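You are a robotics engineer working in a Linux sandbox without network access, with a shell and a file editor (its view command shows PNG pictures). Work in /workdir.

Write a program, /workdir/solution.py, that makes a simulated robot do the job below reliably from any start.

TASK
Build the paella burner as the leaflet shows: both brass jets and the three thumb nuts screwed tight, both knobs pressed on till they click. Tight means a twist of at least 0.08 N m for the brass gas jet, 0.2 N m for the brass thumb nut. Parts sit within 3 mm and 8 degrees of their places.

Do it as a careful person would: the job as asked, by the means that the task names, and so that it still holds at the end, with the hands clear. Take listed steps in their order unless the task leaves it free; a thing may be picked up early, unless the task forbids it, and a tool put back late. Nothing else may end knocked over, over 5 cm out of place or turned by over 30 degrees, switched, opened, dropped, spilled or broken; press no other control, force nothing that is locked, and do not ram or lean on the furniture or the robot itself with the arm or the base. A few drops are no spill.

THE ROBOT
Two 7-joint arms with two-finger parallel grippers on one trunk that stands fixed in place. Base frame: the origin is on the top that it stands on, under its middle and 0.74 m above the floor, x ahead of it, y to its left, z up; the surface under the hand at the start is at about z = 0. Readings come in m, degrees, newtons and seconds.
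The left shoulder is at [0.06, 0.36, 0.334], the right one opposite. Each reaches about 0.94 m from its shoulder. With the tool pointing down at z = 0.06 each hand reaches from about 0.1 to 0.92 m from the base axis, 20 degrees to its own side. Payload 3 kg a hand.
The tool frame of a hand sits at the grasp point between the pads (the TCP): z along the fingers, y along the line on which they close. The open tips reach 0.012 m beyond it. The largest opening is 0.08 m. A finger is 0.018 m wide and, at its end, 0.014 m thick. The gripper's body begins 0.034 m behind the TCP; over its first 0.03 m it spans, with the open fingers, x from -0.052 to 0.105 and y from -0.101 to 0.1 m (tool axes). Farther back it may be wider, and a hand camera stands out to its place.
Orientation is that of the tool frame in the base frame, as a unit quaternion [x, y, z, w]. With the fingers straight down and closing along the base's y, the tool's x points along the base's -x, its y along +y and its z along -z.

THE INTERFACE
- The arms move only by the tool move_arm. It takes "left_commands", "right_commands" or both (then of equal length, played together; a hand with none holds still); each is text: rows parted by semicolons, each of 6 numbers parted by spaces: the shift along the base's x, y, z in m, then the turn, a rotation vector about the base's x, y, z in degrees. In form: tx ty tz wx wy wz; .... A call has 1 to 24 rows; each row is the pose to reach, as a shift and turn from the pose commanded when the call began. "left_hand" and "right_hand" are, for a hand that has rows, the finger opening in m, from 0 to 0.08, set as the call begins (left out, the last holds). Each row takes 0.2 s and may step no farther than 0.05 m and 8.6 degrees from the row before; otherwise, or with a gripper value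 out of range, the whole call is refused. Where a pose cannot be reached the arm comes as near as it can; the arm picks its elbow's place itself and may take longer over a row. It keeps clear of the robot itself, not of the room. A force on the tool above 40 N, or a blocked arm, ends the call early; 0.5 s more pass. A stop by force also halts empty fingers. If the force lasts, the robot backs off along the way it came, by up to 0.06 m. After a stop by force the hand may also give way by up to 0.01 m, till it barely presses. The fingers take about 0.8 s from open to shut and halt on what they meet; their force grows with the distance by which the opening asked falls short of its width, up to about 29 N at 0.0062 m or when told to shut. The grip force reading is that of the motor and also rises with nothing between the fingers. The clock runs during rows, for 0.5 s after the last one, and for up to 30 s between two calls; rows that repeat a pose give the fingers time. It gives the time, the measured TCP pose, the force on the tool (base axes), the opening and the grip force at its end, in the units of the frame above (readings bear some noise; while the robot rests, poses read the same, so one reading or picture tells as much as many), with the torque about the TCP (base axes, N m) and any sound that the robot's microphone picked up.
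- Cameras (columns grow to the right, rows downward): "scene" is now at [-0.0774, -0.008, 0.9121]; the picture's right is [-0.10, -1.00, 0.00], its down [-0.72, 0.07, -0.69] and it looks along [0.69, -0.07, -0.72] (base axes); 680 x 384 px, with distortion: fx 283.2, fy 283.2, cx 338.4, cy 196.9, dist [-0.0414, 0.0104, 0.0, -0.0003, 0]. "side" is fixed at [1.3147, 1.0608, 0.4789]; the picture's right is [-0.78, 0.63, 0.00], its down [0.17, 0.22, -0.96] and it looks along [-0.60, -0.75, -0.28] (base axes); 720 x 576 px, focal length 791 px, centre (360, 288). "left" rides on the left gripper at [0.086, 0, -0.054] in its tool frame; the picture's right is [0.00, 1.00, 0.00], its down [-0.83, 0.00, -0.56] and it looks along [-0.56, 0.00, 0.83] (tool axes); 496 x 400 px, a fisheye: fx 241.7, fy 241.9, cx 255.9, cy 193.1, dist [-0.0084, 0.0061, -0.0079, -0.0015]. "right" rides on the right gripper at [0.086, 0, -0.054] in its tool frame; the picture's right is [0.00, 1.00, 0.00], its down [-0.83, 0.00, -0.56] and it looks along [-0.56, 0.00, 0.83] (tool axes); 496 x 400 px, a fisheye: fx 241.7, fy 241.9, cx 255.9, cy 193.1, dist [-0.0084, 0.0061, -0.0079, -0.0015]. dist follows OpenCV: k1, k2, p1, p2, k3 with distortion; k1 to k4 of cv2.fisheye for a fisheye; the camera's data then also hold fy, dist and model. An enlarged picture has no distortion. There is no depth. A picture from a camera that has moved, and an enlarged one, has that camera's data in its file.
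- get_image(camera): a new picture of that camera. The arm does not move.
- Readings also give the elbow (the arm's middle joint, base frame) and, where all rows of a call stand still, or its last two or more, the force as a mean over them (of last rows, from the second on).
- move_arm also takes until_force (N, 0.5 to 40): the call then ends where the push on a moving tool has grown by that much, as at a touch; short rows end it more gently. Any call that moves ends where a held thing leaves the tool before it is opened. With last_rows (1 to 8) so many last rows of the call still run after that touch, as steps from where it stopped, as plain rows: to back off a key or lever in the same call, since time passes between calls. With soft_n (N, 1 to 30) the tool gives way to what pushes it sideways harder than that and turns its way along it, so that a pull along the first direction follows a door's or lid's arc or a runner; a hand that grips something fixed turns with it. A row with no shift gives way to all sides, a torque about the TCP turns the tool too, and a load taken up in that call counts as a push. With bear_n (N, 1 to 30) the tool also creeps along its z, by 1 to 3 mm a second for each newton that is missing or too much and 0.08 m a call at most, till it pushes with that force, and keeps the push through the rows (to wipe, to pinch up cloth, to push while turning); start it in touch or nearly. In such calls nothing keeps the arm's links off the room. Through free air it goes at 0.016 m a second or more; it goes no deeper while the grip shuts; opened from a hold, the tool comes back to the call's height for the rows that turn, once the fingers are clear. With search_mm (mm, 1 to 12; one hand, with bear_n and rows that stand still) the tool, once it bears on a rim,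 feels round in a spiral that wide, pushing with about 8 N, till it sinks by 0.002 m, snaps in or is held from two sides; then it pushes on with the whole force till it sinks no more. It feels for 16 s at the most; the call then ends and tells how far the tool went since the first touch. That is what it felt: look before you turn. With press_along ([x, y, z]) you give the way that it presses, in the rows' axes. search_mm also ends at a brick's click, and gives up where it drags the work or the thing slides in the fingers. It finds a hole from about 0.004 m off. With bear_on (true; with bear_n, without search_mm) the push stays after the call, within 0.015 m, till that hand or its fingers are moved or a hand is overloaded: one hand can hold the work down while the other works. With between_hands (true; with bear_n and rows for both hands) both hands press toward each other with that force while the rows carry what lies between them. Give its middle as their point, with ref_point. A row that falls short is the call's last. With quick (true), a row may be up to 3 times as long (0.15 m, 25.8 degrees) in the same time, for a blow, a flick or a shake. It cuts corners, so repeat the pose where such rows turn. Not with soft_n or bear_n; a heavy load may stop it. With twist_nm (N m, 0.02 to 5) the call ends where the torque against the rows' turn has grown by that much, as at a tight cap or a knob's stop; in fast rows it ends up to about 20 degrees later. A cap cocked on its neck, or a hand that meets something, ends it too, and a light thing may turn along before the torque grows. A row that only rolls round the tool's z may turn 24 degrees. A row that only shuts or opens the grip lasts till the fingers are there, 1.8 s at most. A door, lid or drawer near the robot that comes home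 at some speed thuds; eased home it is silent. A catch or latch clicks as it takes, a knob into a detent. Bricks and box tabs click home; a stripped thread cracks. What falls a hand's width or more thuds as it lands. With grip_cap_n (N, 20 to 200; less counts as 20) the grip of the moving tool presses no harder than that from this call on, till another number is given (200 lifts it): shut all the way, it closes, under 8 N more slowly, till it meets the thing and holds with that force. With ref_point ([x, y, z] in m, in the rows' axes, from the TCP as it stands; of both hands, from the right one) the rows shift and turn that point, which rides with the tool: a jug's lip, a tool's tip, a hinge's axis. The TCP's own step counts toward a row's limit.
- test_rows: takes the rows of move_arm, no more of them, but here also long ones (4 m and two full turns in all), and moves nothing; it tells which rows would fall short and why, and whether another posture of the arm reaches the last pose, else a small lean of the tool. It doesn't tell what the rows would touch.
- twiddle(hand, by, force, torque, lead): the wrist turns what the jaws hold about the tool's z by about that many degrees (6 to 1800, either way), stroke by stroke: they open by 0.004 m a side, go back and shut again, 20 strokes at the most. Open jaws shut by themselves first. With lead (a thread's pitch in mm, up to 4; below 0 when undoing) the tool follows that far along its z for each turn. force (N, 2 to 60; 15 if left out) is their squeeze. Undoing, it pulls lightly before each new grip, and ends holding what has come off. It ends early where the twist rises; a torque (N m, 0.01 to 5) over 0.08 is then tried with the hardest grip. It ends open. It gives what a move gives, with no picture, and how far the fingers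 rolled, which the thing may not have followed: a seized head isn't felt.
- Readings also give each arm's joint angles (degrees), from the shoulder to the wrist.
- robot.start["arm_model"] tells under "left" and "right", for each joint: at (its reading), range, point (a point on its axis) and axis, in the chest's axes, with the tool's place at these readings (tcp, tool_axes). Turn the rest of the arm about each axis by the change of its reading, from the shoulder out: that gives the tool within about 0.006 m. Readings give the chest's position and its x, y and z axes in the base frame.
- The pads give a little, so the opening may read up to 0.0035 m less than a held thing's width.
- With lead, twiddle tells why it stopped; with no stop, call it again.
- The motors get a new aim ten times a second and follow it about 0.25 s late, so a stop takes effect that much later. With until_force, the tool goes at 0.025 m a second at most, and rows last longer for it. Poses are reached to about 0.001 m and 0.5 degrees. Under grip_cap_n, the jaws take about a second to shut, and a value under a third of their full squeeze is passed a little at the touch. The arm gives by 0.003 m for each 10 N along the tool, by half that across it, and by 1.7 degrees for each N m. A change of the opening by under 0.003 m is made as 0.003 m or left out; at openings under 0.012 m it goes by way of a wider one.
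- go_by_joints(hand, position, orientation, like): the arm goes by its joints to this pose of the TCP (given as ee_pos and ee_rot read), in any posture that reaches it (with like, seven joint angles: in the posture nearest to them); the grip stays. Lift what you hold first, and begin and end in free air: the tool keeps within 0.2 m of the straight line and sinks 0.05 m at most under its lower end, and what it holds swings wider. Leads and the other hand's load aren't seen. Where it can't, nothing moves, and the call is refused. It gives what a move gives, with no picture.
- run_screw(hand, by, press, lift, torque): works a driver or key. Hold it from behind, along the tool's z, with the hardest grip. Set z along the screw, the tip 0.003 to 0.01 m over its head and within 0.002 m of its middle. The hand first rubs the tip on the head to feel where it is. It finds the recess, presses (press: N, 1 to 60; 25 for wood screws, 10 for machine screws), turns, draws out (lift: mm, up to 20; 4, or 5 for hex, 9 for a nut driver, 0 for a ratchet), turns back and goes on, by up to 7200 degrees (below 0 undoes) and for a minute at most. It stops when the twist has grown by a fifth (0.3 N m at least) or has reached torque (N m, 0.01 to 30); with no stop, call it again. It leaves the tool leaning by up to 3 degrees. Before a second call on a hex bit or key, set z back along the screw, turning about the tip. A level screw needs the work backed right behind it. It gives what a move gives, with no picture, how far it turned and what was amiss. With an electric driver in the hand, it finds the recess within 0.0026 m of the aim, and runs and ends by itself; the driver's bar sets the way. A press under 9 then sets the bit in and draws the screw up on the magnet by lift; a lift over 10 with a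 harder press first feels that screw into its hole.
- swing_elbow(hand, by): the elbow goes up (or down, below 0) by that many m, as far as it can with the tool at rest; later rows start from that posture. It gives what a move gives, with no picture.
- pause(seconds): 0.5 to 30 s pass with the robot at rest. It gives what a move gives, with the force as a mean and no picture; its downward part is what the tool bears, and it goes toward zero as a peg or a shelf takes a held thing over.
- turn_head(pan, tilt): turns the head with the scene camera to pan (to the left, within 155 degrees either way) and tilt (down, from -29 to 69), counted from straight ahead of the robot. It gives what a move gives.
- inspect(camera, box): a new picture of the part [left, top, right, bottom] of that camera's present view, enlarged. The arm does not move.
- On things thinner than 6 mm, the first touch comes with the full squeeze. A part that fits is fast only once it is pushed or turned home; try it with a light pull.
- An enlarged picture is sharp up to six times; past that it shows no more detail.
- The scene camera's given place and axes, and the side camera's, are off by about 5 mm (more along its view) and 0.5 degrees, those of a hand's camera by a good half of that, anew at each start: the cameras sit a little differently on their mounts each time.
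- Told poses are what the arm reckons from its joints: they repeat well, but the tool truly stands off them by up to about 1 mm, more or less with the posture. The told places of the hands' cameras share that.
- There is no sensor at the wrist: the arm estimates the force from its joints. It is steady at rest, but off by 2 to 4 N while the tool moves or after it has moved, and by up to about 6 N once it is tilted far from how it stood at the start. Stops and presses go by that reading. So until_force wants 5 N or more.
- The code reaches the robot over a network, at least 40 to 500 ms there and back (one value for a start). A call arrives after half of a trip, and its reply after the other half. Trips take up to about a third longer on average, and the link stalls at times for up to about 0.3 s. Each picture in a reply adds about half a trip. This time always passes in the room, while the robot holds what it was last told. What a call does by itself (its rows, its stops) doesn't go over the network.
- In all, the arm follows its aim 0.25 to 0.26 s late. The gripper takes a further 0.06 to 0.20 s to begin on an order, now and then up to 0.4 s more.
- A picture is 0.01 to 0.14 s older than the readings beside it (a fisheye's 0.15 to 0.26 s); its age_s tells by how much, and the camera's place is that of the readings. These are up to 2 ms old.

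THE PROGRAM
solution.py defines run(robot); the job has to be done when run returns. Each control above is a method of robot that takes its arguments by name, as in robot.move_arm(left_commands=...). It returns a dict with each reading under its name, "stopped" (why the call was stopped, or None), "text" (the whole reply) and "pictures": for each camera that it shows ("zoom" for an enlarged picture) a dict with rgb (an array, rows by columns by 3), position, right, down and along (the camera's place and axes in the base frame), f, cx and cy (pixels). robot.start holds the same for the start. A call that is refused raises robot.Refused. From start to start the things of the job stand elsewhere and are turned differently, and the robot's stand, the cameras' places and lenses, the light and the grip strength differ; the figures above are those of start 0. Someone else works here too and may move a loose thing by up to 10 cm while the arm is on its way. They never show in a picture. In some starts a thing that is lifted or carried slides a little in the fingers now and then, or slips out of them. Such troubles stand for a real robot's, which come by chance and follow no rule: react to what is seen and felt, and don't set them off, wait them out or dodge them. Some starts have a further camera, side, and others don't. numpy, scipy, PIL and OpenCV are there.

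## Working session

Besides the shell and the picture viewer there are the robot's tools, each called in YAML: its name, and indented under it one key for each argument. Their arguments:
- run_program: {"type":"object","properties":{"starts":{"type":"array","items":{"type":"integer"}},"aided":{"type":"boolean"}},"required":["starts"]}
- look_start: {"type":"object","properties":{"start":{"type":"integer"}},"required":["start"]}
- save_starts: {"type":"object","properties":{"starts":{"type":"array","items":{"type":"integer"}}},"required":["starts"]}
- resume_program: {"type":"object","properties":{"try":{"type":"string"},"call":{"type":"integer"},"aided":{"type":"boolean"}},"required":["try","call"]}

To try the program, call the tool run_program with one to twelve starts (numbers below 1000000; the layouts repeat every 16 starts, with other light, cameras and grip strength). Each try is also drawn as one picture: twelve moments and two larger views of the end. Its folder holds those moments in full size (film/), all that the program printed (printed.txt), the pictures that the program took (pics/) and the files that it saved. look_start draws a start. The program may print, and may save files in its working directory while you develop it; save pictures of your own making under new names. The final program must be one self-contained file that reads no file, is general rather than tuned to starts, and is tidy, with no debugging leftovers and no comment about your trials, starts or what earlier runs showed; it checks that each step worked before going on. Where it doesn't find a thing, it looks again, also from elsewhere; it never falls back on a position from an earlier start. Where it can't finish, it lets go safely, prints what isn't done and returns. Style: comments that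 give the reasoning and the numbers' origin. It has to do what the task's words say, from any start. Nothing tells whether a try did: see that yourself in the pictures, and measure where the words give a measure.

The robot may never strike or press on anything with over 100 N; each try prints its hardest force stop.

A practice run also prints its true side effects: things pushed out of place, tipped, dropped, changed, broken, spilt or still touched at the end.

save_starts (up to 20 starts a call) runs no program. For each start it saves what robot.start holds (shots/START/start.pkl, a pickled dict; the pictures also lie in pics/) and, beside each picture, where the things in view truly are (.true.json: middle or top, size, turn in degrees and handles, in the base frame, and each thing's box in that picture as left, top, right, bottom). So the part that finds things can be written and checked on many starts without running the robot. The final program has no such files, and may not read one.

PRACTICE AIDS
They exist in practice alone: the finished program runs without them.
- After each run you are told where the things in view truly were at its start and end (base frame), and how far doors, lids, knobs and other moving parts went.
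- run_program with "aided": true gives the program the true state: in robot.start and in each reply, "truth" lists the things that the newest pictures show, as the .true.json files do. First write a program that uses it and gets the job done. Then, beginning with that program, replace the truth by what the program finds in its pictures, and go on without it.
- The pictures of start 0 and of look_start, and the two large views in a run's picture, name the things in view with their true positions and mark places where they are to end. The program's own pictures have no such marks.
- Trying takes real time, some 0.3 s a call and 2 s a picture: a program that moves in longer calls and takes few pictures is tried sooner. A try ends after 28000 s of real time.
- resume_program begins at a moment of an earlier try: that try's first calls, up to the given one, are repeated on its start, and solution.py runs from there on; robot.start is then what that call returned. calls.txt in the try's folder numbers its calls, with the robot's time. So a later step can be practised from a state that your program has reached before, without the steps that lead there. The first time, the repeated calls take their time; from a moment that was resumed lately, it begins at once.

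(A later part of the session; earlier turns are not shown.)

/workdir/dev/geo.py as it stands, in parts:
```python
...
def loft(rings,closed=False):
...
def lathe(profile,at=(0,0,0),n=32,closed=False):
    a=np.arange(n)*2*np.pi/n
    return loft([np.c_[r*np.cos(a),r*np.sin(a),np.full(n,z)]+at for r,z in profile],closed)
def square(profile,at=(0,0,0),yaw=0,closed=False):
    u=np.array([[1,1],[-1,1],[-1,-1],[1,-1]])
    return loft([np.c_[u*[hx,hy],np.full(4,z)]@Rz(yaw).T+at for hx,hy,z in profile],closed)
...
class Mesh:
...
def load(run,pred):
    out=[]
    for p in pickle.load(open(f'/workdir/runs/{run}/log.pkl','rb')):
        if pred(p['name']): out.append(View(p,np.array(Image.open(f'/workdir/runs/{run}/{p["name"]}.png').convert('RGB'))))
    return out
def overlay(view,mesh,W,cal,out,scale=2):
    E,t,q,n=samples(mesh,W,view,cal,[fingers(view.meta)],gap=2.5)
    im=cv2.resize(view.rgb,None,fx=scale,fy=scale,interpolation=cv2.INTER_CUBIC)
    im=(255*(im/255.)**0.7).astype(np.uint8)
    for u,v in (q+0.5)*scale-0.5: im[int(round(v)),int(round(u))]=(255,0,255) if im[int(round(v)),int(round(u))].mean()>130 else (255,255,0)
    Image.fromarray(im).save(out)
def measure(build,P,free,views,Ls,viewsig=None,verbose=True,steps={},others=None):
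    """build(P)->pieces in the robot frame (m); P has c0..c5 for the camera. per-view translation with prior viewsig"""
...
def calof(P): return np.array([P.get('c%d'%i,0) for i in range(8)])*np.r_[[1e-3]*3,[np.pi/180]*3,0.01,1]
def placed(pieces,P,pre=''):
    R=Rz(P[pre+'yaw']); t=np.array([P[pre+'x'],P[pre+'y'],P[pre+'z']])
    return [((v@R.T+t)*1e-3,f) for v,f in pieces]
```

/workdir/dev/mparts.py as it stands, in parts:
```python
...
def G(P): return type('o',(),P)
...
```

```bash
cd /workdir; head -30 runs/009_start1/printed.txt; ls runs/009_start1; tail -12 runs/008_start1/printed.txt | cut -c1-400; sed -n 60,90p runs/008_start1/calls.txt | cut -c1-200; cat dev/e4.py
```

```text
start t 210.2 [0.5754, -0.0312, 0.0338] yaw 145.0 w 0.0234 gf 0.1 F [-2.3, -0.8, -0.9] T [0.11, -0.26, 0.1] stop None []
shut t 211.4 [0.5743, -0.0309, 0.0338] yaw 144.5 w 0.0139 gf 32.2 F [-2.1, -0.4, 0.1] T [0.2, -0.28, 0.02] stop None []
0 139.9 [0.4, -0.14, 0.28] [-0.3, -1.5, 0.5] 0.0139 None []
1 135.1 [0.25, -0.18, 0.22] [-0.3, -0.8, 0.0] 0.0137 None []
2 129.9 [0.49, -0.06, 0.24] [-0.3, -1.6, 0.0] 0.0135 None []
3 124.8 [0.46, -0.24, 0.12] [-1.0, -2.5, 0.5] 0.0135 None []
4 119.8 [0.51, -0.21, 0.15] [-1.7, -1.8, 2.2] 0.0135 None []
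5 115.0 [0.46, -0.21, 0.26] [-1.0, -2.1, 0.4] 0.0139 None []
6 110.1 [0.25, -0.53, 0.43] [-4.3, 0.1, 1.7] 0.0139 None []
7 105.2 [0.18, -0.47, 0.36] [-2.8, -0.8, 2.6] 0.0139 None []
8 99.8 [0.28, -0.54, 0.11] [-4.0, 0.2, 2.6] 0.014 None []
9 95.1 [0.4, -0.39, 0.01] [-2.9, -2.0, 0.5] 0.014 None []
10 90.0 [0.27, -0.22, 0.23] [-1.4, -1.4, -1.0] 0.0139 None []
11 85.1 [0.26, -0.16, 0.17] [-0.7, -1.4, 0.9] 0.0139 None []
12 79.9 [0.38, -0.23, 0.18] [-1.3, -2.7, 3.4] 0.0137 None []
13 74.8 [0.35, -0.36, 0.18] [-1.6, -3.1, 2.9] 0.0135 None []
14 69.9 [0.39, -0.42, 0.24] [-3.2, -1.3, 1.8] 0.0137 None []
15 65.2 [0.41, -0.54, 0.43] [-3.0, -1.9, 0.8] 0.0139 None []
shut t 238.2 [0.5741, -0.0311, 0.0341] yaw 144.8 w 0.014 gf 32.7 F [-3.3, -2.7, 1.6] T [0.34, -0.3, 0.03] stop None []
0 140.1 [0.4, -0.24, 0.2] [-2.1, -1.7, 1.4] 0.0139 None []
1 135.1 [0.35, -0.21, 0.25] [-1.2, -2.4, 2.5] 0.0139 None []
2 130.1 [0.31, -0.3, 0.05] [-1.7, -1.0, 0.3] 0.0139 None []
3 125.1 [0.59, -0.16, 0.14] [-0.5, -3.3, 0.6] 0.0137 None []
4 120.2 [0.29, -0.36, 0.07] [-3.1, -0.7, 1.4] 0.0137 None []
5 115.1 [0.18, -0.51, 0.26] [-3.0, 0.3, 0.5] 0.0139 None []
6 110.2 [0.13, -0.18, 0.14] [-2.2, 0.6, 0.5] 0.0139 None []
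7 105.2 [0.17, -0.28, 0.22] [-0.6, -0.8, 1.2] 0.0139 None []
8 100.0 [0.15, -0.09, 0.02] [-0.1, 1.4, 1.0] 0.014 None []
9 95.1 [0.27, -0.28, 0.08] [-0.8, -0.3, 2.7] 0.014 None []
10 90.0 [0.2, -0.36, 0.26] [-1.5, -0.8, 2.8] 0.0139 None []
calls.txt
film
film.png
printed.txt
solution.py
tw5 t 122.0 [0.5748, -0.0314, 0.0345] yaw 70.0 w 0.0243 gf 0.2 F [-2.0, -1.2, 1.2] T [0.29, -0.37, 0.01] stop None ['fingers rolled: 75.0', 'strokes: 2']
tw6 t 131.1 [0.5747, -0.0312, 0.0346] yaw 69.9 w 0.0245 gf 0.1 F [-2.6, -1.8, 1.4] T [0.39, -0.36, 0.02] stop None ['fingers rolled: 75.0', 'strokes: 2']
tw7 t 140.7 [0.5748, -0.0314, 0.0341] yaw 70.0 w 0.0241 gf 0.0 F [-3.3, -1.9, 1.9] T [0.47, -0.43, 0.02] stop None ['fingers rolled: 75.0', 'strokes: 2']
tw8 t 149.8 [0.5748, -0.0312, 0.0344] yaw 69.9 w 0.0241 gf 0.0 F [-1.3, -1.1, 1.4] T [0.23, -0.28, 0.11] stop None ['fingers rolled: 75.0', 'strokes: 2']
tw9 t 159.1 [0.5748, -0.0314, 0.0336] yaw 70.2 w 0.0245 gf 0.1 F [-1.0, -1.1, 0.4] T [0.28, -0.23, 0.25] stop None ['fingers rolled: 75.0', 'strokes: 2']
tw10 t 169.2 [0.575, -0.0309, 0.0337] yaw 69.9 w 0.0239 gf 0.1 F [-3.6, -1.1, 0.3] T [0.37, -0.47, 0.14] stop None ['fingers rolled: 75.0', 'strokes: 2']
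tw11 t 178.5 [0.5745, -0.032, 0.0339] yaw 70.0 w 0.0241 gf 0.1 F [-0.8, -1.3, -0.1] T [0.34, -0.17, 0.11] stop None ['fingers rolled: 75.0', 'strokes: 2']
tw12 t 188.4 [0.575, -0.0309, 0.0334] yaw 70.0 w 0.0243 gf 0.2 F [-2.7, -1.9, 0.7] T [0.47, -0.36, 0.1] stop None ['fingers rolled: 75.0', 'strokes: 2']
tw13 t 198.0 [0.5743, -0.0315, 0.0331] yaw 70.0 w 0.0239 gf 0.1 F [-0.9, -0.4, 0.9] T [0.2, -0.29, 0.08] stop None ['fingers rolled: 75.0', 'strokes: 2']
tw14 t 208.6 [0.5748, -0.0313, 0.0337] yaw 70.2 w 0.0234 gf 0.0 F [-2.4, -1.8, 0.0] T [0.28, -0.42, 0.09] stop None ['fingers rolled: 75.0', 'strokes: 2']
tw15 t 226.4 [0.5741, -0.0321, 0.0343] yaw 59.3 w 0.0243 gf 0.0 F [-1.7, -0.5, 0.5] T [0.36, -0.36, 0.1] stop None ['fingers rolled: 75.0', 'strokes: 3']
tw16 t 244.7 [0.5742, -0.0312, 0.0343] yaw 113.8 w 0.0245 gf 0.0 F [-0.8, -2.9, 0.0] T [0.44, -0.21, 0.04] stop the twist at the wrist rose to the torque asked for ['fingers rolled: 55.0', 'strokes: 2', 'stopped: the twist at the wrist rose to the torque asked for']
60 151.4 s move_arm
61 159.1 s twiddle
62 159.4 s inspect
63 161.4 s move_arm
64 169.2 s twiddle
65 170.8 s move_arm
66 178.5 s twiddle
67 180.1 s move_arm
68 188.4 s twiddle
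69 188.7 s inspect
70 190.6 s move_arm
71 198.0 s twiddle
72 199.6 s move_arm
73 208.6 s twiddle
74 210.2 s move_arm
75 226.4 s twiddle
76 226.7 s inspect
77 228.7 s move_arm
78 244.7 s twiddle
79 245.1 s inspect
80 246.8 s move_arm
81 247.1 s inspect
82 247.7 s inspect
def run(robot):
    x=X(robot); h='right'
    x.go('left',[0.35,0.55,0.3],DOWN)
    cmd=np.array(x.last[h+'_ee_pos']); cyaw=x.yaw(h)
    def mv(p,yaw,n,hold=0,tag='',**k):
        nonlocal cmd,cyaw
        d=np.array(p)-cmd
        rows=[np.r_[d,0,0,yaw-cyaw]*(i+1)/n for i in range(n)]; rows+=[rows[-1]]*hold
        r=x.call('move_arm',right_commands='; '.join(' '.join('%.5f'%v for v in q) for q in rows),**k)
        cmd=np.array(p); cyaw=yaw; err(tag)
    def err(tag):
        print(tag,x.last['t'],'err',np.round((x.last[h+'_ee_pos']-cmd)*1e3,1),'yaw %.2f'%(x.yaw(h)-cyaw),x.last[h+'_ee_rot'][2:],x.last[h+'_wrist_force'],x.last['stopped'])
    def ps(n=2):
        for i in range(n): x.call('pause',seconds=0.5); err('   pause')
    mv([0.6,-0.3,0.2],90,14,tag='big'); ps(4)
    mv([0.6,-0.3,0.15],90,3,tag='down50'); ps(3)
    mv([0.6,-0.3,0.13],90,5,2,tag='down20 slow'); ps(2)
    mv([0.6005,-0.3,0.13],90,1,1,tag='x+.5'); ps(1)
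    mv([0.6005,-0.3005,0.13],90,1,1,tag='y-.5'); ps(1)
    mv([0.6003,-0.3003,0.13],90,1,1,tag='.2 .2'); ps(1)
    mv([0.6003,-0.3003,0.13],90.5,1,1,tag='yaw.5'); ps(1)
    mv([0.6003,-0.3003,0.12],90.5,10,0,tag='down10'); ps(1)
    mv([0.6003,-0.3003,0.12],30,8,0,tag='yaw'); ps(2)
    mv([0.6003,-0.3003,0.12],90,3,0,tag='yaw'); ps(2)
    J=np.array([0.6576,-0.4753,0.0047])
    mv(J+[0,0,0.1],90,6,right_hand=0.03,tag='toJ'); ps(1)
    mv(J+[0,0,0.014],90,10,2,tag='down'); ps(1)
    x.call('move_arm',right_commands='0 0 0 0 0 0',right_hand=0.0); err('shut')
    mv(J+[0,0,0.13],90,4,tag='up')
    B=np.array([0.49885,-0.07478,0.00085]); S=B+Rz(-0.1+30)@[0.088,0,0]
    mv(S+[0,0,0.13],145,12,tag='over')
    mv(S+[0,0,0.044],145,10,3,tag='hover'); ps(1)
    mv(S+[0,0,0.03],145,14,0,tag='touch',until_force=5); x.rep(h,'touch')
    for i in range(20):
        r=x.call('twiddle',hand=h,by=75,lead=1.0,torque=0.12); x.rep(h,'tw%d'%i)
        if i%3==0 or r['stopped']: x.at(h,'jet_tw%d'%i,S+[0,0,0.027],0.03)
        if r['stopped']: break
        d=145-x.yaw(h)
        x.call('move_arm',right_commands='; '.join('0 0 0 0 0 %.2f'%(d*(k+1)/4) for k in range(4)))
    x.go(h,S+[0,0,0.1]); x.at(h,'end',S+[0,0,0.027],0.03); x.sidezoom('s_end',S+[0,0,0.02],0.04)
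```

View /workdir/runs/009_start1/film.png

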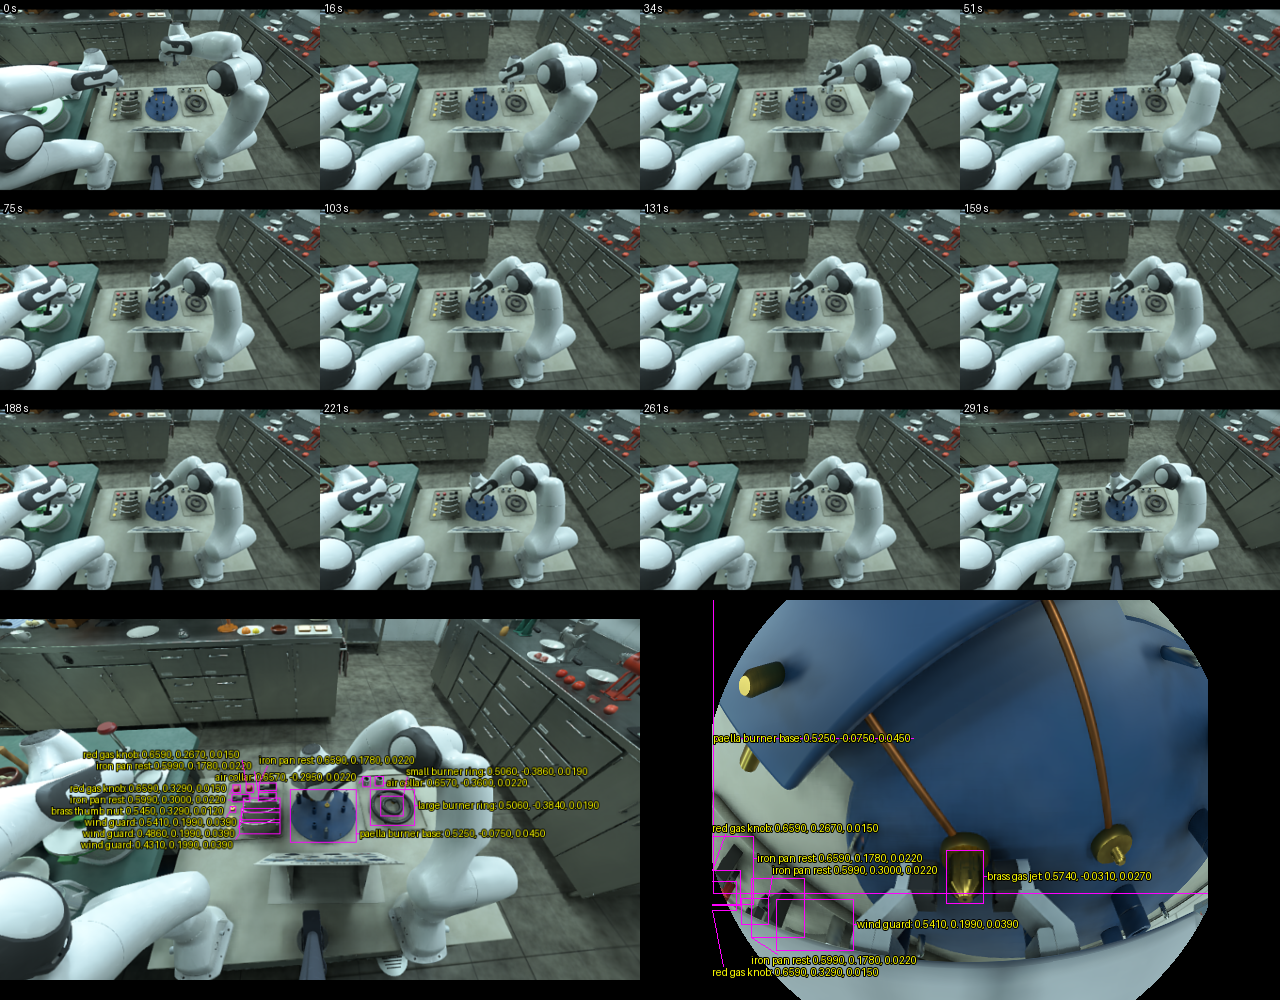

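```bash
cd /workdir; ls runs/006_start1 | tr '\n' ' '; echo; ls runs/005_start1 | tr '\n' ' '; echo; ls runs/004_start1 | tr '\n' ' '; echo; ls runs/003_start1 | tr '\n' ' '; cat dev/e2.py; cat dev/mont.py; python3 -c "
import pickle
s=pickle.load(open('shots/0/start.pkl','rb'));print(s.keys());print({k:(v if k!='rgb' else v.shape) for k,v in s['pictures']['scene'].items()});print({k:(v if k!='rgb' else v.shape) for k,v in s['pictures']['left'].items()})"; cat shots/0/pics/*scene.true.json | head -c 1500
```

```text
b0_0.png b0_1.png b0_2.png b0_3.png b0_4.png b0_5.png b0_6.png b0_w.png b1_0.png b1_1.png b1_2.png b1_3.png b1_4.png b1_5.png b1_6.png b1_w.png b2_0.png b2_1.png b2_2.png b2_3.png b2_4.png b2_5.png b2_6.png b2_w.png b3_0.png b3_1.png b3_2.png b3_3.png b3_4.png b3_5.png b3_6.png b3_w.png b4_0.png b4_1.png b4_2.png b4_3.png b4_4.png b4_5.png b4_6.png b4_w.png b5_0.png b5_1.png b5_2.png b5_3.png b5_4.png b5_5.png b5_6.png b5_w.png b6_0.png b6_1.png b6_2.png b6_3.png b6_4.png b6_5.png b6_6.png b6_w.png b7_0.png b7_1.png b7_2.png b7_3.png b7_4.png b7_5.png b7_6.png b7_w.png calls.txt col0.png col1.png col2.png col3.png film film.png fing0.png fing15.png fing40.png fing80.png guard0_a.png guard0_b.png guard0_w.png guard1_a.png guard1_b.png guard1_w.png guard2_a.png guard2_b.png guard2_w.png guard3_a.png guard3_b.png guard3_w.png guard4_a.png guard4_b.png guard4_w.png jet0.png jet1.png jet2.png jet3.png knob0.png knob1.png knob2.png knob3.png knob4.png log.pkl nut0.png nut1.png nut2.png nut3.png nut4.png pics printed.txt rest0.png rest1.png rest2.png rest3.png rest4.png ring0_0.png ring0_1.png ring0_2.png ring0_s.png ring0_w.png ring1_0.png ring1_1.png ring1_2.png ring1_s.png ring1_w.png ring2_0.png ring2_1.png ring2_2.png ring2_s.png ring2_w.png ring3_0.png ring3_1.png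 ring3_2.png ring3_s.png ring3_w.png ring4_0.png ring4_1.png ring4_2.png ring4_s.png ring4_w.png side.png solution.py 
calls.txt film film.png log.pkl pics printed.txt s0.png s1.png solution.py v0.png v0z.png v0zz.png v1.png v1z.png v1zz.png 
calls.txt film film.png m1.png m2.png p10.png p11.png p2.png p3.png p4.png p5.png p6.png p7.png p8.png p9.png pics printed.txt solution.py 
base.png calls.txt film film.png leaf_a.png leaf_all.png leaf_b.png leaf_c.png leaf_d.png pics printed.txt solution.py tray1.png tray2.png def run(robot):
    x=X(robot)
    h='right'
    C=np.array([0.498,-0.075,0.0])
    i=0
    # base, tool upright, turned about joint 7 and with tilts
    for (yaw,tilt,d,off) in [(0,0,0.28,0.02),(0,34,0.27,0.06),(-50,34,0.27,0.02),(50,34,0.27,0.02),(110,34,0.27,0.02),(180,34,0.27,0.0),(90,15,0.27,0),(-60,10,0.27,0.02)]:
        p,R=x.view(h,C+[off,0,0.02],yaw,tilt,d)
        x.go(h,p,R,hold=2)
        x.at(h,f'b{i}_w',C+[0.02,0,0.02],0.17)
        for j,q in enumerate([(-0.11,0,0.04),(-0.03,0.04,0.02),(0.02,-0.06,0.02),(0.065,-0.11,0.05),(0.065,0.11,0.05),(0.06,0.02,0.02),(0.16,0,0.03)]):
            x.at(h,f'b{i}_{j}',C+q,0.055)
        i+=1
    x.go(h,[0.55,-0.2,0.25],DOWN)
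    # jets, collars
    for i,(yaw,tilt,d) in enumerate([(0,0,0.17),(0,50,0.17),(80,45,0.17),(170,45,0.17)]):
        for nm,P,rad in [('jet',[0.657,-0.42,0.014],0.02),('col',[0.657,-0.36,0.022],0.03)]:
            p,R=x.view(h,P,yaw,tilt,d)
            x.go(h,p,R,hold=2)
            x.at(h,f'{nm}{i}',P,rad)
    for i,(yaw,tilt,d) in enumerate([(170,50,0.24),(100,55,0.24),(30,55,0.24),(-50,55,0.24),(0,0,0.24)]):
        P=np.array([0.506,-0.384,0.02])
        p,R=x.view(h,P,yaw,tilt,d)
        x.go(h,p,R,hold=2)
        x.at(h,f'ring{i}_w',P,0.11)
        x.at(h,f'ring{i}_s',P,0.06)
        for j,a in enumerate((30,150,270)):
            x.at(h,f'ring{i}_{j}',P+Rz(a)@[0.088,0,0],0.035)
    x.go(h,[0.5,-0.4,0.25],DOWN)
    h='left'
    for i,(yaw,tilt,d) in enumerate([(0,0,0.22),(0,40,0.22),(60,45,0.22),(-80,50,0.22),(-170,50,0.22)]):
        P=np.array([0.61,0.29,0.015])
        p,R=x.view(h,P,yaw,tilt,d-0.02)
        x.go(h,p,R,hold=2)
        x.at(h,f'rest{i}',[0.599,0.3,0.022],0.05)
        x.at(h,f'knob{i}',[0.659,0.329,0.015],0.03)
        x.at(h,f'nut{i}',[0.545,0.329,0.012],0.025)
        P=np.array([0.53,0.199,0.035])
        p,R=x.view(h,P,yaw,tilt,d+0.02)
        x.go(h,p,R,hold=2)
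        x.at(h,f'guard{i}_w',P,0.1)
        x.at(h,f'guard{i}_a',[0.545,0.125,0.03],0.04)
        x.at(h,f'guard{i}_b',[0.545,0.273,0.03],0.04)
    x.go(h,[0.55,0.25,0.2],DOWN)
    for w in (0.08,0.04,0.015,0.0):
        x.go(h,[0.55,0.25,0.2],DOWN,left_hand=w,hold=8)
        x.snap(h,f'fing{int(w*1000)}',[150,220,362,390] if w>0.03 else [206,240,306,340])
    x.snap('side','side')
import sys
from PIL import Image, ImageDraw
def mont(files,out,cols=3,scale=1.0):
    ims=[Image.open(f).convert('RGB') for f in files]
    ims=[i.resize((int(i.width*scale),int(i.height*scale)),Image.LANCZOS) if scale!=1 else i for i in ims]
    w=max(i.width for i in ims); h=max(i.height for i in ims)
    rows=(len(ims)+cols-1)//cols
    W=Image.new('RGB',(w*min(cols,len(ims)),h*rows))
    for k,(i,f) in enumerate(zip(ims,files)):
        ImageDraw.Draw(i).text((3,3),f.split('/')[-1][:-4],fill=(255,255,0))
        W.paste(i,((k%cols)*w,(k//cols)*h))
    W.save(out)
if __name__=='__main__':
    cols=int(sys.argv[1]); scale=float(sys.argv[2])
    mont(sys.argv[3:],'/workdir/dev/m.png',cols,scale)
dict_keys(['stopped', 'text', 't', 'left_ee_pos', 'left_ee_rot', 'left_wrist_force', 'left_wrist_torque', 'left_grip_width', 'left_gripper_force', 'left_joint angles', 'left_elbow', 'right_ee_pos', 'right_ee_rot', 'right_wrist_force', 'right_wrist_torque', 'right_grip_width', 'right_gripper_force', 'right_joint angles', 'right_elbow', 'chest position', 'chest axes', 'head pan, tilt', 'pictures', 'arm_model'])
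{'position': array([-0.0774, -0.008 ,  0.9121]), 'right': array([-0.0963, -0.9953,  0.    ]), 'down': array([-0.7161,  0.0693, -0.6946]), 'along': array([ 0.6913, -0.0669, -0.7194]), 'f': 283.2, 'cx': 338.4, 'cy': 196.9, 'fy': 283.2, 'dist': array([-0.0414,  0.0104,  0.    , -0.0003,  0.    ]), 'model': 'radial', 'age_s': 0.03, 'rgb': (384, 680, 3)}
{'position': array([0.4217, 0.3575, 0.307 ]), 'right': array([ 8.e-04,  1.e+00, -2.e-04]), 'down': array([ 8.277e-01, -5.000e-04,  5.611e-01]), 'along': array([ 5.611e-01, -6.000e-04, -8.277e-01]), 'f': 241.7, 'cx': 255.9, 'cy': 193.1, 'fy': 241.9, 'dist': array([-0.0084,  0.0061, -0.0079, -0.0015]), 'model': 'fisheye', 'age_s': 0.21, 'rgb': (400, 496, 3)}
{"time_s": 0.0, "things": [{"name": "paella burner base", "centre": [0.536, 0.034, 0.045], "size": [0.292, 0.346, 0.089], "yaw": 90.0, "tilt": 0, "foot_top_z": [0.0, 0.089], "box": [271, 207, 351, 291]}, {"name": "air collar", "centre": [0.657, -0.26, 0.022], "size": [0.033, 0.033, 0.037], "yaw": 90.0, "tilt": 0, "foot_top_z": [0.004, 0.041], "box": [378, 208, 387, 220]}, {"name": "small burner ring", "centre": [0.506, -0.286, 0.019], "size": [0.104, 0.098, 0.03], "yaw": -30.0, "tilt": 0, "foot_top_z": [0.004, 0.034], "box": [384, 233, 410, 257]}, {"name": "air collar", "centre": [0.657, -0.195, 0.022], "size": [0.033, 0.033, 0.037], "yaw": 90.0, "tilt": 0, "foot_top_z": [0.004, 0.041], "box": [362, 210, 371, 222]}, {"name": "large burner ring", "centre": [0.506, -0.284, 0.019], "size": [0.2, 0.191, 0.03], "yaw": 30.0, "tilt": 0, "foot_top_z": [0.004, 0.034], "box": [371, 223, 424, 269]}, {"name": "iron pan rest", "centre": [0.575, 0.285, 0.022], "size": [0.082, 0.024, 0.036], "yaw": 89.0, "tilt": 0, "foot_top_z": [0.004, 0.04], "box": [233, 237, 255, 247]}, {"name": "wind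 guard", "centre": [0.517, 0.307, 0.039], "size": [0.161, 0.03, 0.07], "yaw": 89.0, "tilt": 0, "foot_top_z": [0.004, 0.074], "box": [212, 244, 260, 262]}, {"name": "iron pan rest", "centre": [0.577, 0.407, 0.022], "size": [0.082, 0.024, 0.036], "yaw": 89.0, "tilt": 0, "foot_top_z": [0.004, 0.04], "box": [200, 239, 223, 250]}, {"name": "wind guard", "centre": [0.462, 0.308, 0.039], "size": [0.161, 0.03, 0.07]
```

```bash
cd /workdir/dev; R=../runs/006_start1; python3 mont.py 4 0.7 $R/rest1.png $R/rest2.png $R/rest3.png $R/rest4.png $R/nut0.png $R/nut1.png $R/nut2.png $R/nut4.png $R/knob0.png $R/knob1.png $R/col1.png $R/jet2.png; cp m.png m1.png; python3 mont.py 3 0.8 $R/guard0_w.png $R/guard2_w.png $R/guard4_w.png $R/b1_w.png $R/b5_w.png $R/ring1_w.png
```

```text
(no output)
```

View /workdir/dev/m1.png

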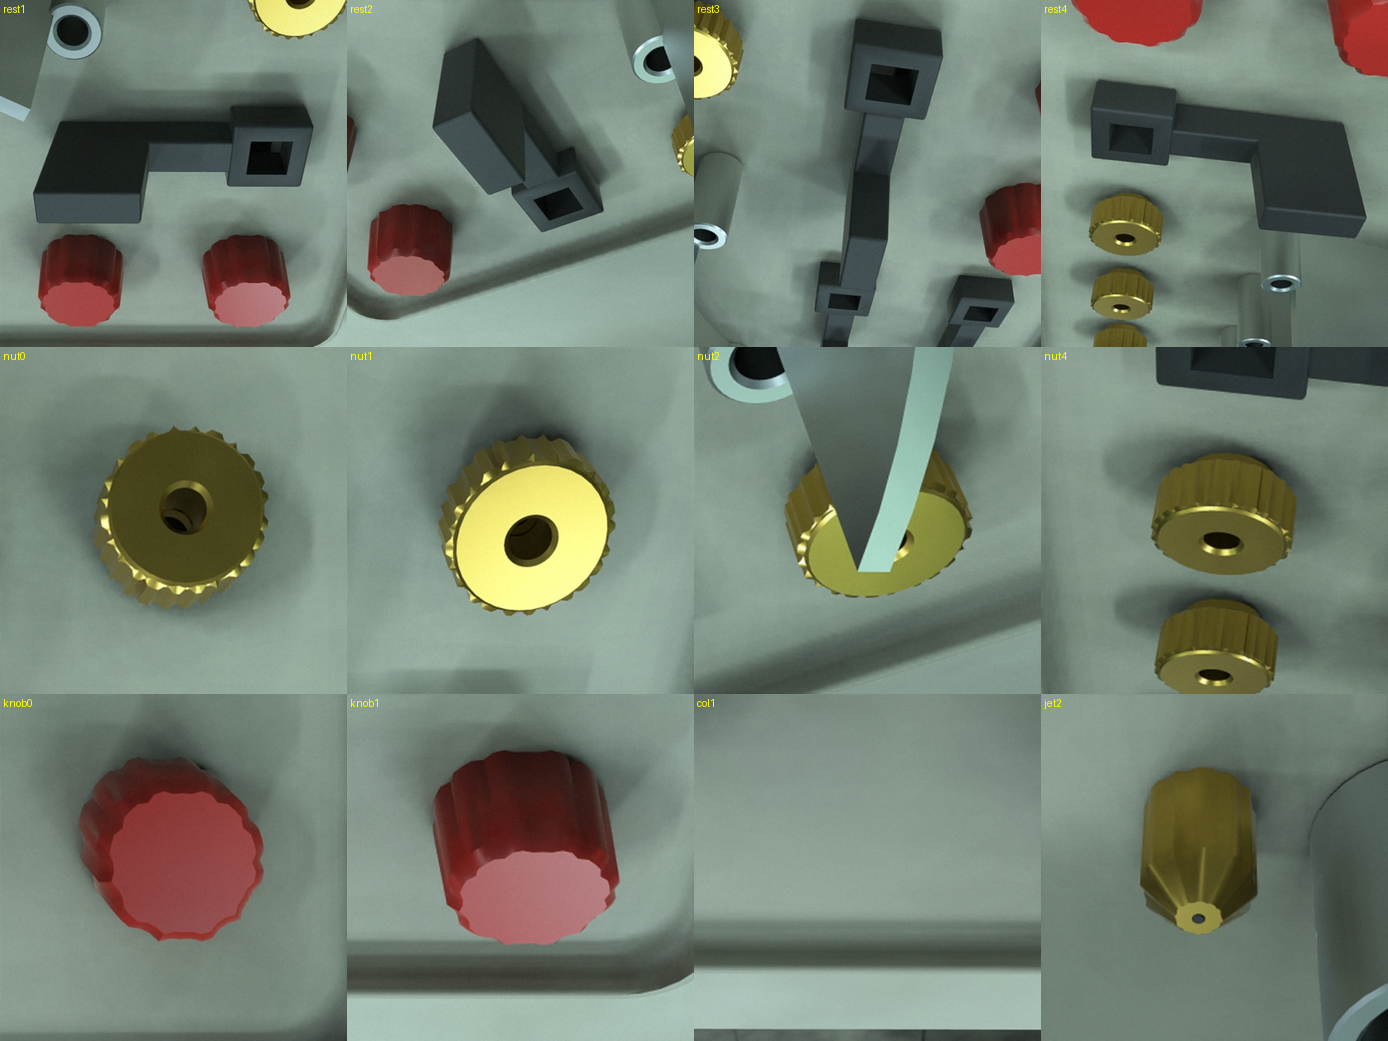

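View /workdir/dev/m.png

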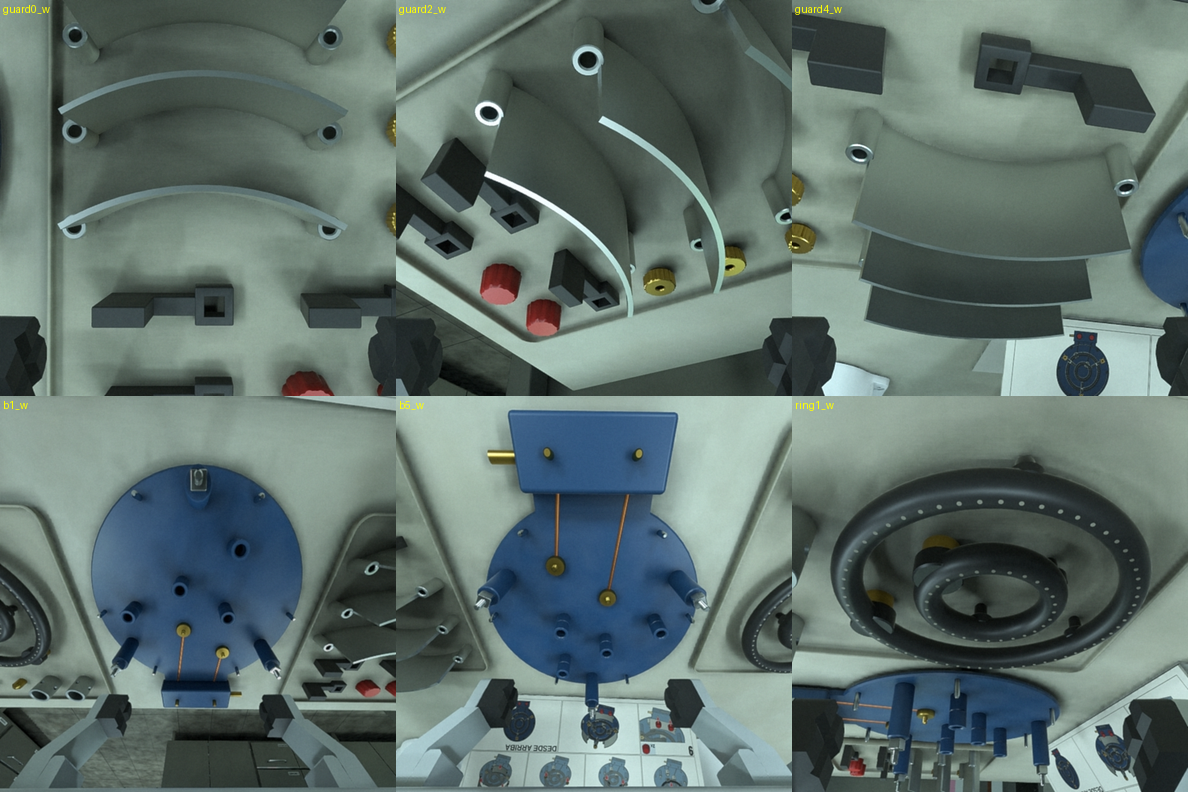

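View /workdir/runs/003_start1/leaf_all.png

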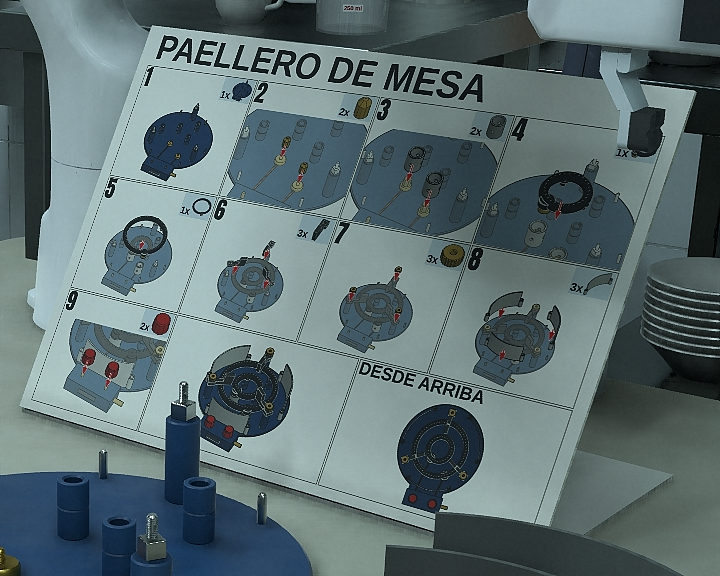

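```bash
cd /workdir/dev; cat t3.py; echo ------; cat t4.py; python3 -c "
import pickle
for f in ('Pl.pkl','Pb3.pkl'):
    P=pickle.load(open(f,'rb')); print(f,{k:round(float(v),2) for k,v in P.items()} if isinstance(P,dict) else P)"
```

```text
from mparts import *
import pickle
C=dict(c0=0.541,c1=0.811,c2=1.072,c3=0.106,c4=0.377,c5=-0.259)
def ov(f,P,vs,k0):
    m=Mesh(f(P))
    for i,v in enumerate(vs): overlay(v,m,m.V+getattr(v,'dv',np.zeros(3))*1e-3,calof(P),f'o{k0+i}.png',scale=1)
views=load('006_start1',lambda n:n.startswith('ring')); vs={v.name:v for v in views}
mk=lambda R,yaw,da:dict(x=504.5,y=-385.3,z=4.75,yaw=yaw,R=R,R0=R,r=9,zc=21,sr=11.5,hb0=10,br=14,hb1=22,bb=1,pr=4.8,pz=0,hp0=10,fr=8,hp1=15,dr=1.2,dz=30.1,dR=R,da=da,**C)
Ps,Pl=mk(40,-30,0),mk(88,30,0)
res=[]
for P,nd,O,no in ((Ps,28,Pl,61),(Pl,61,Ps,28)):
    oth=[join(ring(O,0))]
    P=measure(lambda P:ring(P,0),P,dict(x=2,y=2,z=1,yaw=2,R=1,r=1,zc=1),[v for v in views if v.name[-1] in 'ws'],[10,8,6,4,4],viewsig=.2,verbose=False,others=oth)
    P=measure(lambda P:ring(P,0),P,{k:2 for k in 'x y z yaw R r zc sr hb0 br hb1 bb pr hp0 fr'.split()},views,[10,8,6,4,4,3],viewsig=.2,verbose=False,others=oth)
    v=vs['ring4_w']; best=[]
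    g=cv2.GaussianBlur(v.rgb.mean(2),(0,0),1)
    for n in (nd-1,nd,nd+1):
        for da in np.arange(0,360/n,0.2):
            X=placed([(np.array([polar(P['R'],da+i*360/n)+[0,0,30] for i in range(n)]),0)],P)[0][0]
            uv=v.proj(X,calof(P))[0]; best.append((map_coordinates(g,uv.T[::-1],order=1).mean(),n,da))
    print(max(best)); _,n,P['da']=max(best)
    P=measure(lambda P:ring(P,n),P,{k:2 for k in 'x y z yaw R r zc sr hb0 br hb1 bb pr hp0 fr dr dz dR da'.split()},views,[4,4,3,3,2],viewsig=.2,verbose=False,others=oth)
    ov(lambda P:ring(P,n),P,[vs[k] for k in (['ring4_s','ring0_s','ring2_s','ring3_s'] if nd==28 else ['ring0_0','ring3_1','ring2_0','ring1_w'])],0 if nd==28 else 4)
------
from mparts import *
import pickle
def ov(f,P,vs,k0):
    m=Mesh(f(P))
    for i,v in enumerate(vs): overlay(v,m,m.V+getattr(v,'dv',np.zeros(3))*1e-3,calof(P),f'o{k0+i}.png',scale=1)
CK='c0 c1 c2 c3 c4 c5'.split()
views=load('006_start1',lambda n:n[:4] in('rest','knob','guar') or n[:3]=='nut'); vs={v.name:v for v in views}
D=dict(rest=dict(x=599,y=329,z=4,yaw=-90,o=12,i=6.2,h=12,x1=40,x2=70,w=5,w2=6,ha=8,ht=36),
 knob=dict(x=659,y=329,z=4,yaw=0,r0=15.7,r=15.7,h=21,b=2,b2=2),
 nut=dict(x=545,y=329,z=4,yaw=0,rf=7,hf=4,r=11.7,h=15,b=1.2,b2=1.5,ri=3.3,c=.8),
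 guard=dict(x=526+1.5,y=199,z=4,yaw=180,ae=30.5,ro=136.5,ri=133.5,z0=0,h=70,ti=3.7,tr=6.8,th=28,b=.5,c=.8,rg=135,ag=33))
F=dict(rest=rest,knob=knob,nut=nut,guard=guard)
P={f'{n}_{k}':v for n,d in D.items() for k,v in d.items()}; P.update({k:0 for k in CK})
def allp(P):
    out=[]
    for n in D: out+=F[n]({k[len(n)+1:]:v for k,v in P.items() if k.startswith(n+'_')})
    return out
pose={f'{n}_{k}':1.5 for n in D for k in ('x','y','z')}; pose.update(rest_yaw=1,guard_yaw=1); pose.update({k:(2 if k<'c3' else .4) for k in CK})
P=measure(allp,P,pose,views,[30,24,16,12,8,6],viewsig=.2,verbose=False)
fr={k:2 for k in P if k not in ('knob_yaw','nut_yaw','guard_z0','guard_rg','guard_ag','nut_rf','nut_hf')}
P=measure(allp,P,fr,views,[14,12,10,8,6,5,4,3,3],viewsig=.2,verbose=False)
pickle.dump(P,open('Pl.pkl','wb'))
ov(allp,P,[vs[k] for k in 'rest1 rest3 knob4 nut3 guard0_a guard4_w guard4_a guard3_b'.split()],0)
Pl.pkl {'rest_x': 599.09, 'rest_y': 329.2, 'rest_z': 3.59, 'rest_yaw': -90.3, 'rest_o': 11.68, 'rest_i': 6.38, 'rest_h': 11.74, 'rest_x1': 40.41, 'rest_x2': 69.72, 'rest_w': 5.5, 'rest_w2': 5.52, 'rest_ha': 11.83, 'rest_ht': 35.83, 'knob_x': 658.88, 'knob_y': 328.94, 'knob_z': 3.59, 'knob_yaw': 0.0, 'knob_r0': 16.05, 'knob_r': 14.99, 'knob_h': 20.9, 'knob_b': 2.06, 'knob_b2': 1.97, 'nut_x': 544.95, 'nut_y': 329.29, 'nut_z': 2.32, 'nut_yaw': 0.0, 'nut_rf': 7.0, 'nut_hf': 4.0, 'nut_r': 11.54, 'nut_h': 16.25, 'nut_b': 0.02, 'nut_b2': 1.5, 'nut_ri': 3.33, 'nut_c': 0.83, 'guard_x': 526.54, 'guard_y': 199.32, 'guard_z': 3.68, 'guard_yaw': 179.82, 'guard_ae': 30.61, 'guard_ro': 136.54, 'guard_ri': 133.43, 'guard_z0': 0.0, 'guard_h': 69.9, 'guard_ti': 3.66, 'guard_tr': 7.16, 'guard_th': 29.18, 'guard_b': -0.03, 'guard_c': 0.06, 'guard_rg': 135.0, 'guard_ag': 33.0, 'c0': -1.87, 'c1':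 1.04, 'c2': 2.35, 'c3': 0.1, 'c4': 0.14, 'c5': 0.01}
Pb3.pkl {'x': 498.84, 'y': -74.79, 'z': 2.92, 'yaw': -0.08, 'R': 145.81, 'zd': 6.0, 'bd': -0.03, 'r1': 40.0, 'r2': 88.0, 'a1': 30.0, 'a2': 30.0, 'bossr': 11.49, 'bossz': 14.82, 'bossb': 0.84, 'str': 2.91, 'stz': 23.8, 'stc': 1.09, 'sttr': 2.0, 'sor': 9.83, 'soz': 44.77, 'sob': 0.52, 'soi': 6.95, 'soh': 5.69, 'soc': 1.18, 'por': 10.91, 'poz': 62.81, 'pob': 1.0, 'rp': 122.0, 'sq': 5.49, 'sqz': 74.23, 'scr': 3.0, 'scz': 86.78, 'scc': 1.55, 'sctr': 2.0, 'pir': 2.97, 'piz': 27.74, 'pic': 2.66, 'pitr': 1.41, 'rg': 135.0, 'ag': 33.0, 'bx': 23.34, 'by': 64.47, 'bz0': 0.0, 'bz': 32.42, 'ba': 175.89, 'spr': 3.45, 'spz': 46.23, 'spc': 2.17, 'sptr': 2.34, 'spa': 173.89, 'spb': 34.98, 'c0': 0.49, 'c1': 0.8, 'c2': 1.17, 'c3': 0.11, 'c4': 0.39, 'c5': -0.28, 'c6': -0.04, 'c7': 0.06}
```

```bash
cd /workdir/dev; cat > t5.py <<'E'
from mparts import *
import pickle
from geo import *
P0=pickle.load(open('Pl.pkl','rb')); C={k:v for k,v in P0.items() if k[0]=='c' and len(k)==2}
views=load('006_start1',lambda n:n[:4] in('rest','knob') or n[:3]=='nut'); vs={v.name:v for v in views}
def fluted(profile,n,m=4):
    a=np.arange(n*m)*2*np.pi/(n*m)
    return a
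def prism(poly,w):
    poly=np.array(poly,float)
    return loft([np.c_[poly[:,0],np.full(len(poly),s*w),poly[:,1]] for s in (1,-1)])
def rest2(P):
    g=G(P)
    return placed([square([(g.i,g.i,0),(g.o,g.o,0),(g.o,g.o,g.h),(g.i,g.i,g.h)],closed=True),
      prism([(g.o,0),(g.xa,0),(g.xb,g.ha),(g.o,g.ha)],g.w),
      prism([(g.xa,0),(g.x3,0),(g.x2,g.ht),(g.x1,g.ht),(g.xb,g.ha)],g.w)],P)
P=dict(x=599.1,y=329.2,z=3.6,yaw=-90.3,o=11.7,i=6.4,h=11.8,w=5.5,ha=11.8,ht=35.8,x1=40.4,x2=69.7,x3=64,xa=37,xb=37,**C)
rv=[v for v in views if v.name[:4]=='rest']
P=measure(rest2,P,{k:3 for k in 'x y z yaw o i h w ha ht x1 x2 x3 xb'.split()},rv,[14,12,10,8,6,5,4,3,3],viewsig=.2,verbose=False)
m=Mesh(rest2(P))
for i,k in enumerate(('rest1','rest4','rest2')): overlay(vs[k],m,m.V+vs[k].dv*1e-3,calof(P),f'o{i}.png',scale=1)
def nut2(P):
    g=G(P); return placed([lathe([(g.rf,0),(g.rf2,g.hf),(g.r-g.b0,g.hf+0.01),(g.r,g.hf+g.b0),(g.r,g.h-g.b),(g.rt,g.h),(g.ri+g.c,g.h),(g.ri,g.h-g.c),(g.ri,2)])],P)
P=dict(x=544.95,y=329.29,z=3.6,yaw=0,rf=7.5,rf2=7.5,hf=4,b0=0.8,r=11.6,h=15,b=1.2,rt=10.2,ri=3.3,c=.8,**C)
nv=[v for v in views if v.name[:3]=='nut' and v.name!='nut2']
P=measure(nut2,P,{k:2 for k in 'x y rf hf r h b rt ri c'.split()},nv,[14,12,10,8,6,5,4,3,3],viewsig=.2,verbose=False)
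m=Mesh(nut2(P))
for i,k in enumerate(('nut1','nut3','nut4')): overlay(vs[k],m,m.V+vs[k].dv*1e-3,calof(P),f'o{i+3}.png',scale=1)
E
python3 t5.py; python3 mont.py 3 1 o0.png o1.png o2.png o3.png o4.png o5.png
```

```text
x=599.028(0.10) y=329.157(0.11) z=3.918(0.17) yaw=-90.231(0.06) o=11.778(0.04) i=6.427(0.05) h=11.270(0.11) w=5.937(0.03) ha=10.947(0.13) ht=34.957(0.11) x1=39.922(0.12) x2=69.550(0.13) x3=65.653(0.14) xb=37.590(0.16)
x=544.930(0.12) y=329.264(0.11) rf=8.079(0.23) hf=3.529(0.19) r=12.135(0.05) h=14.891(0.16) b=1.920(0.32) rt=11.546(0.02) ri=3.336(0.03) c=0.825(0.03)
```

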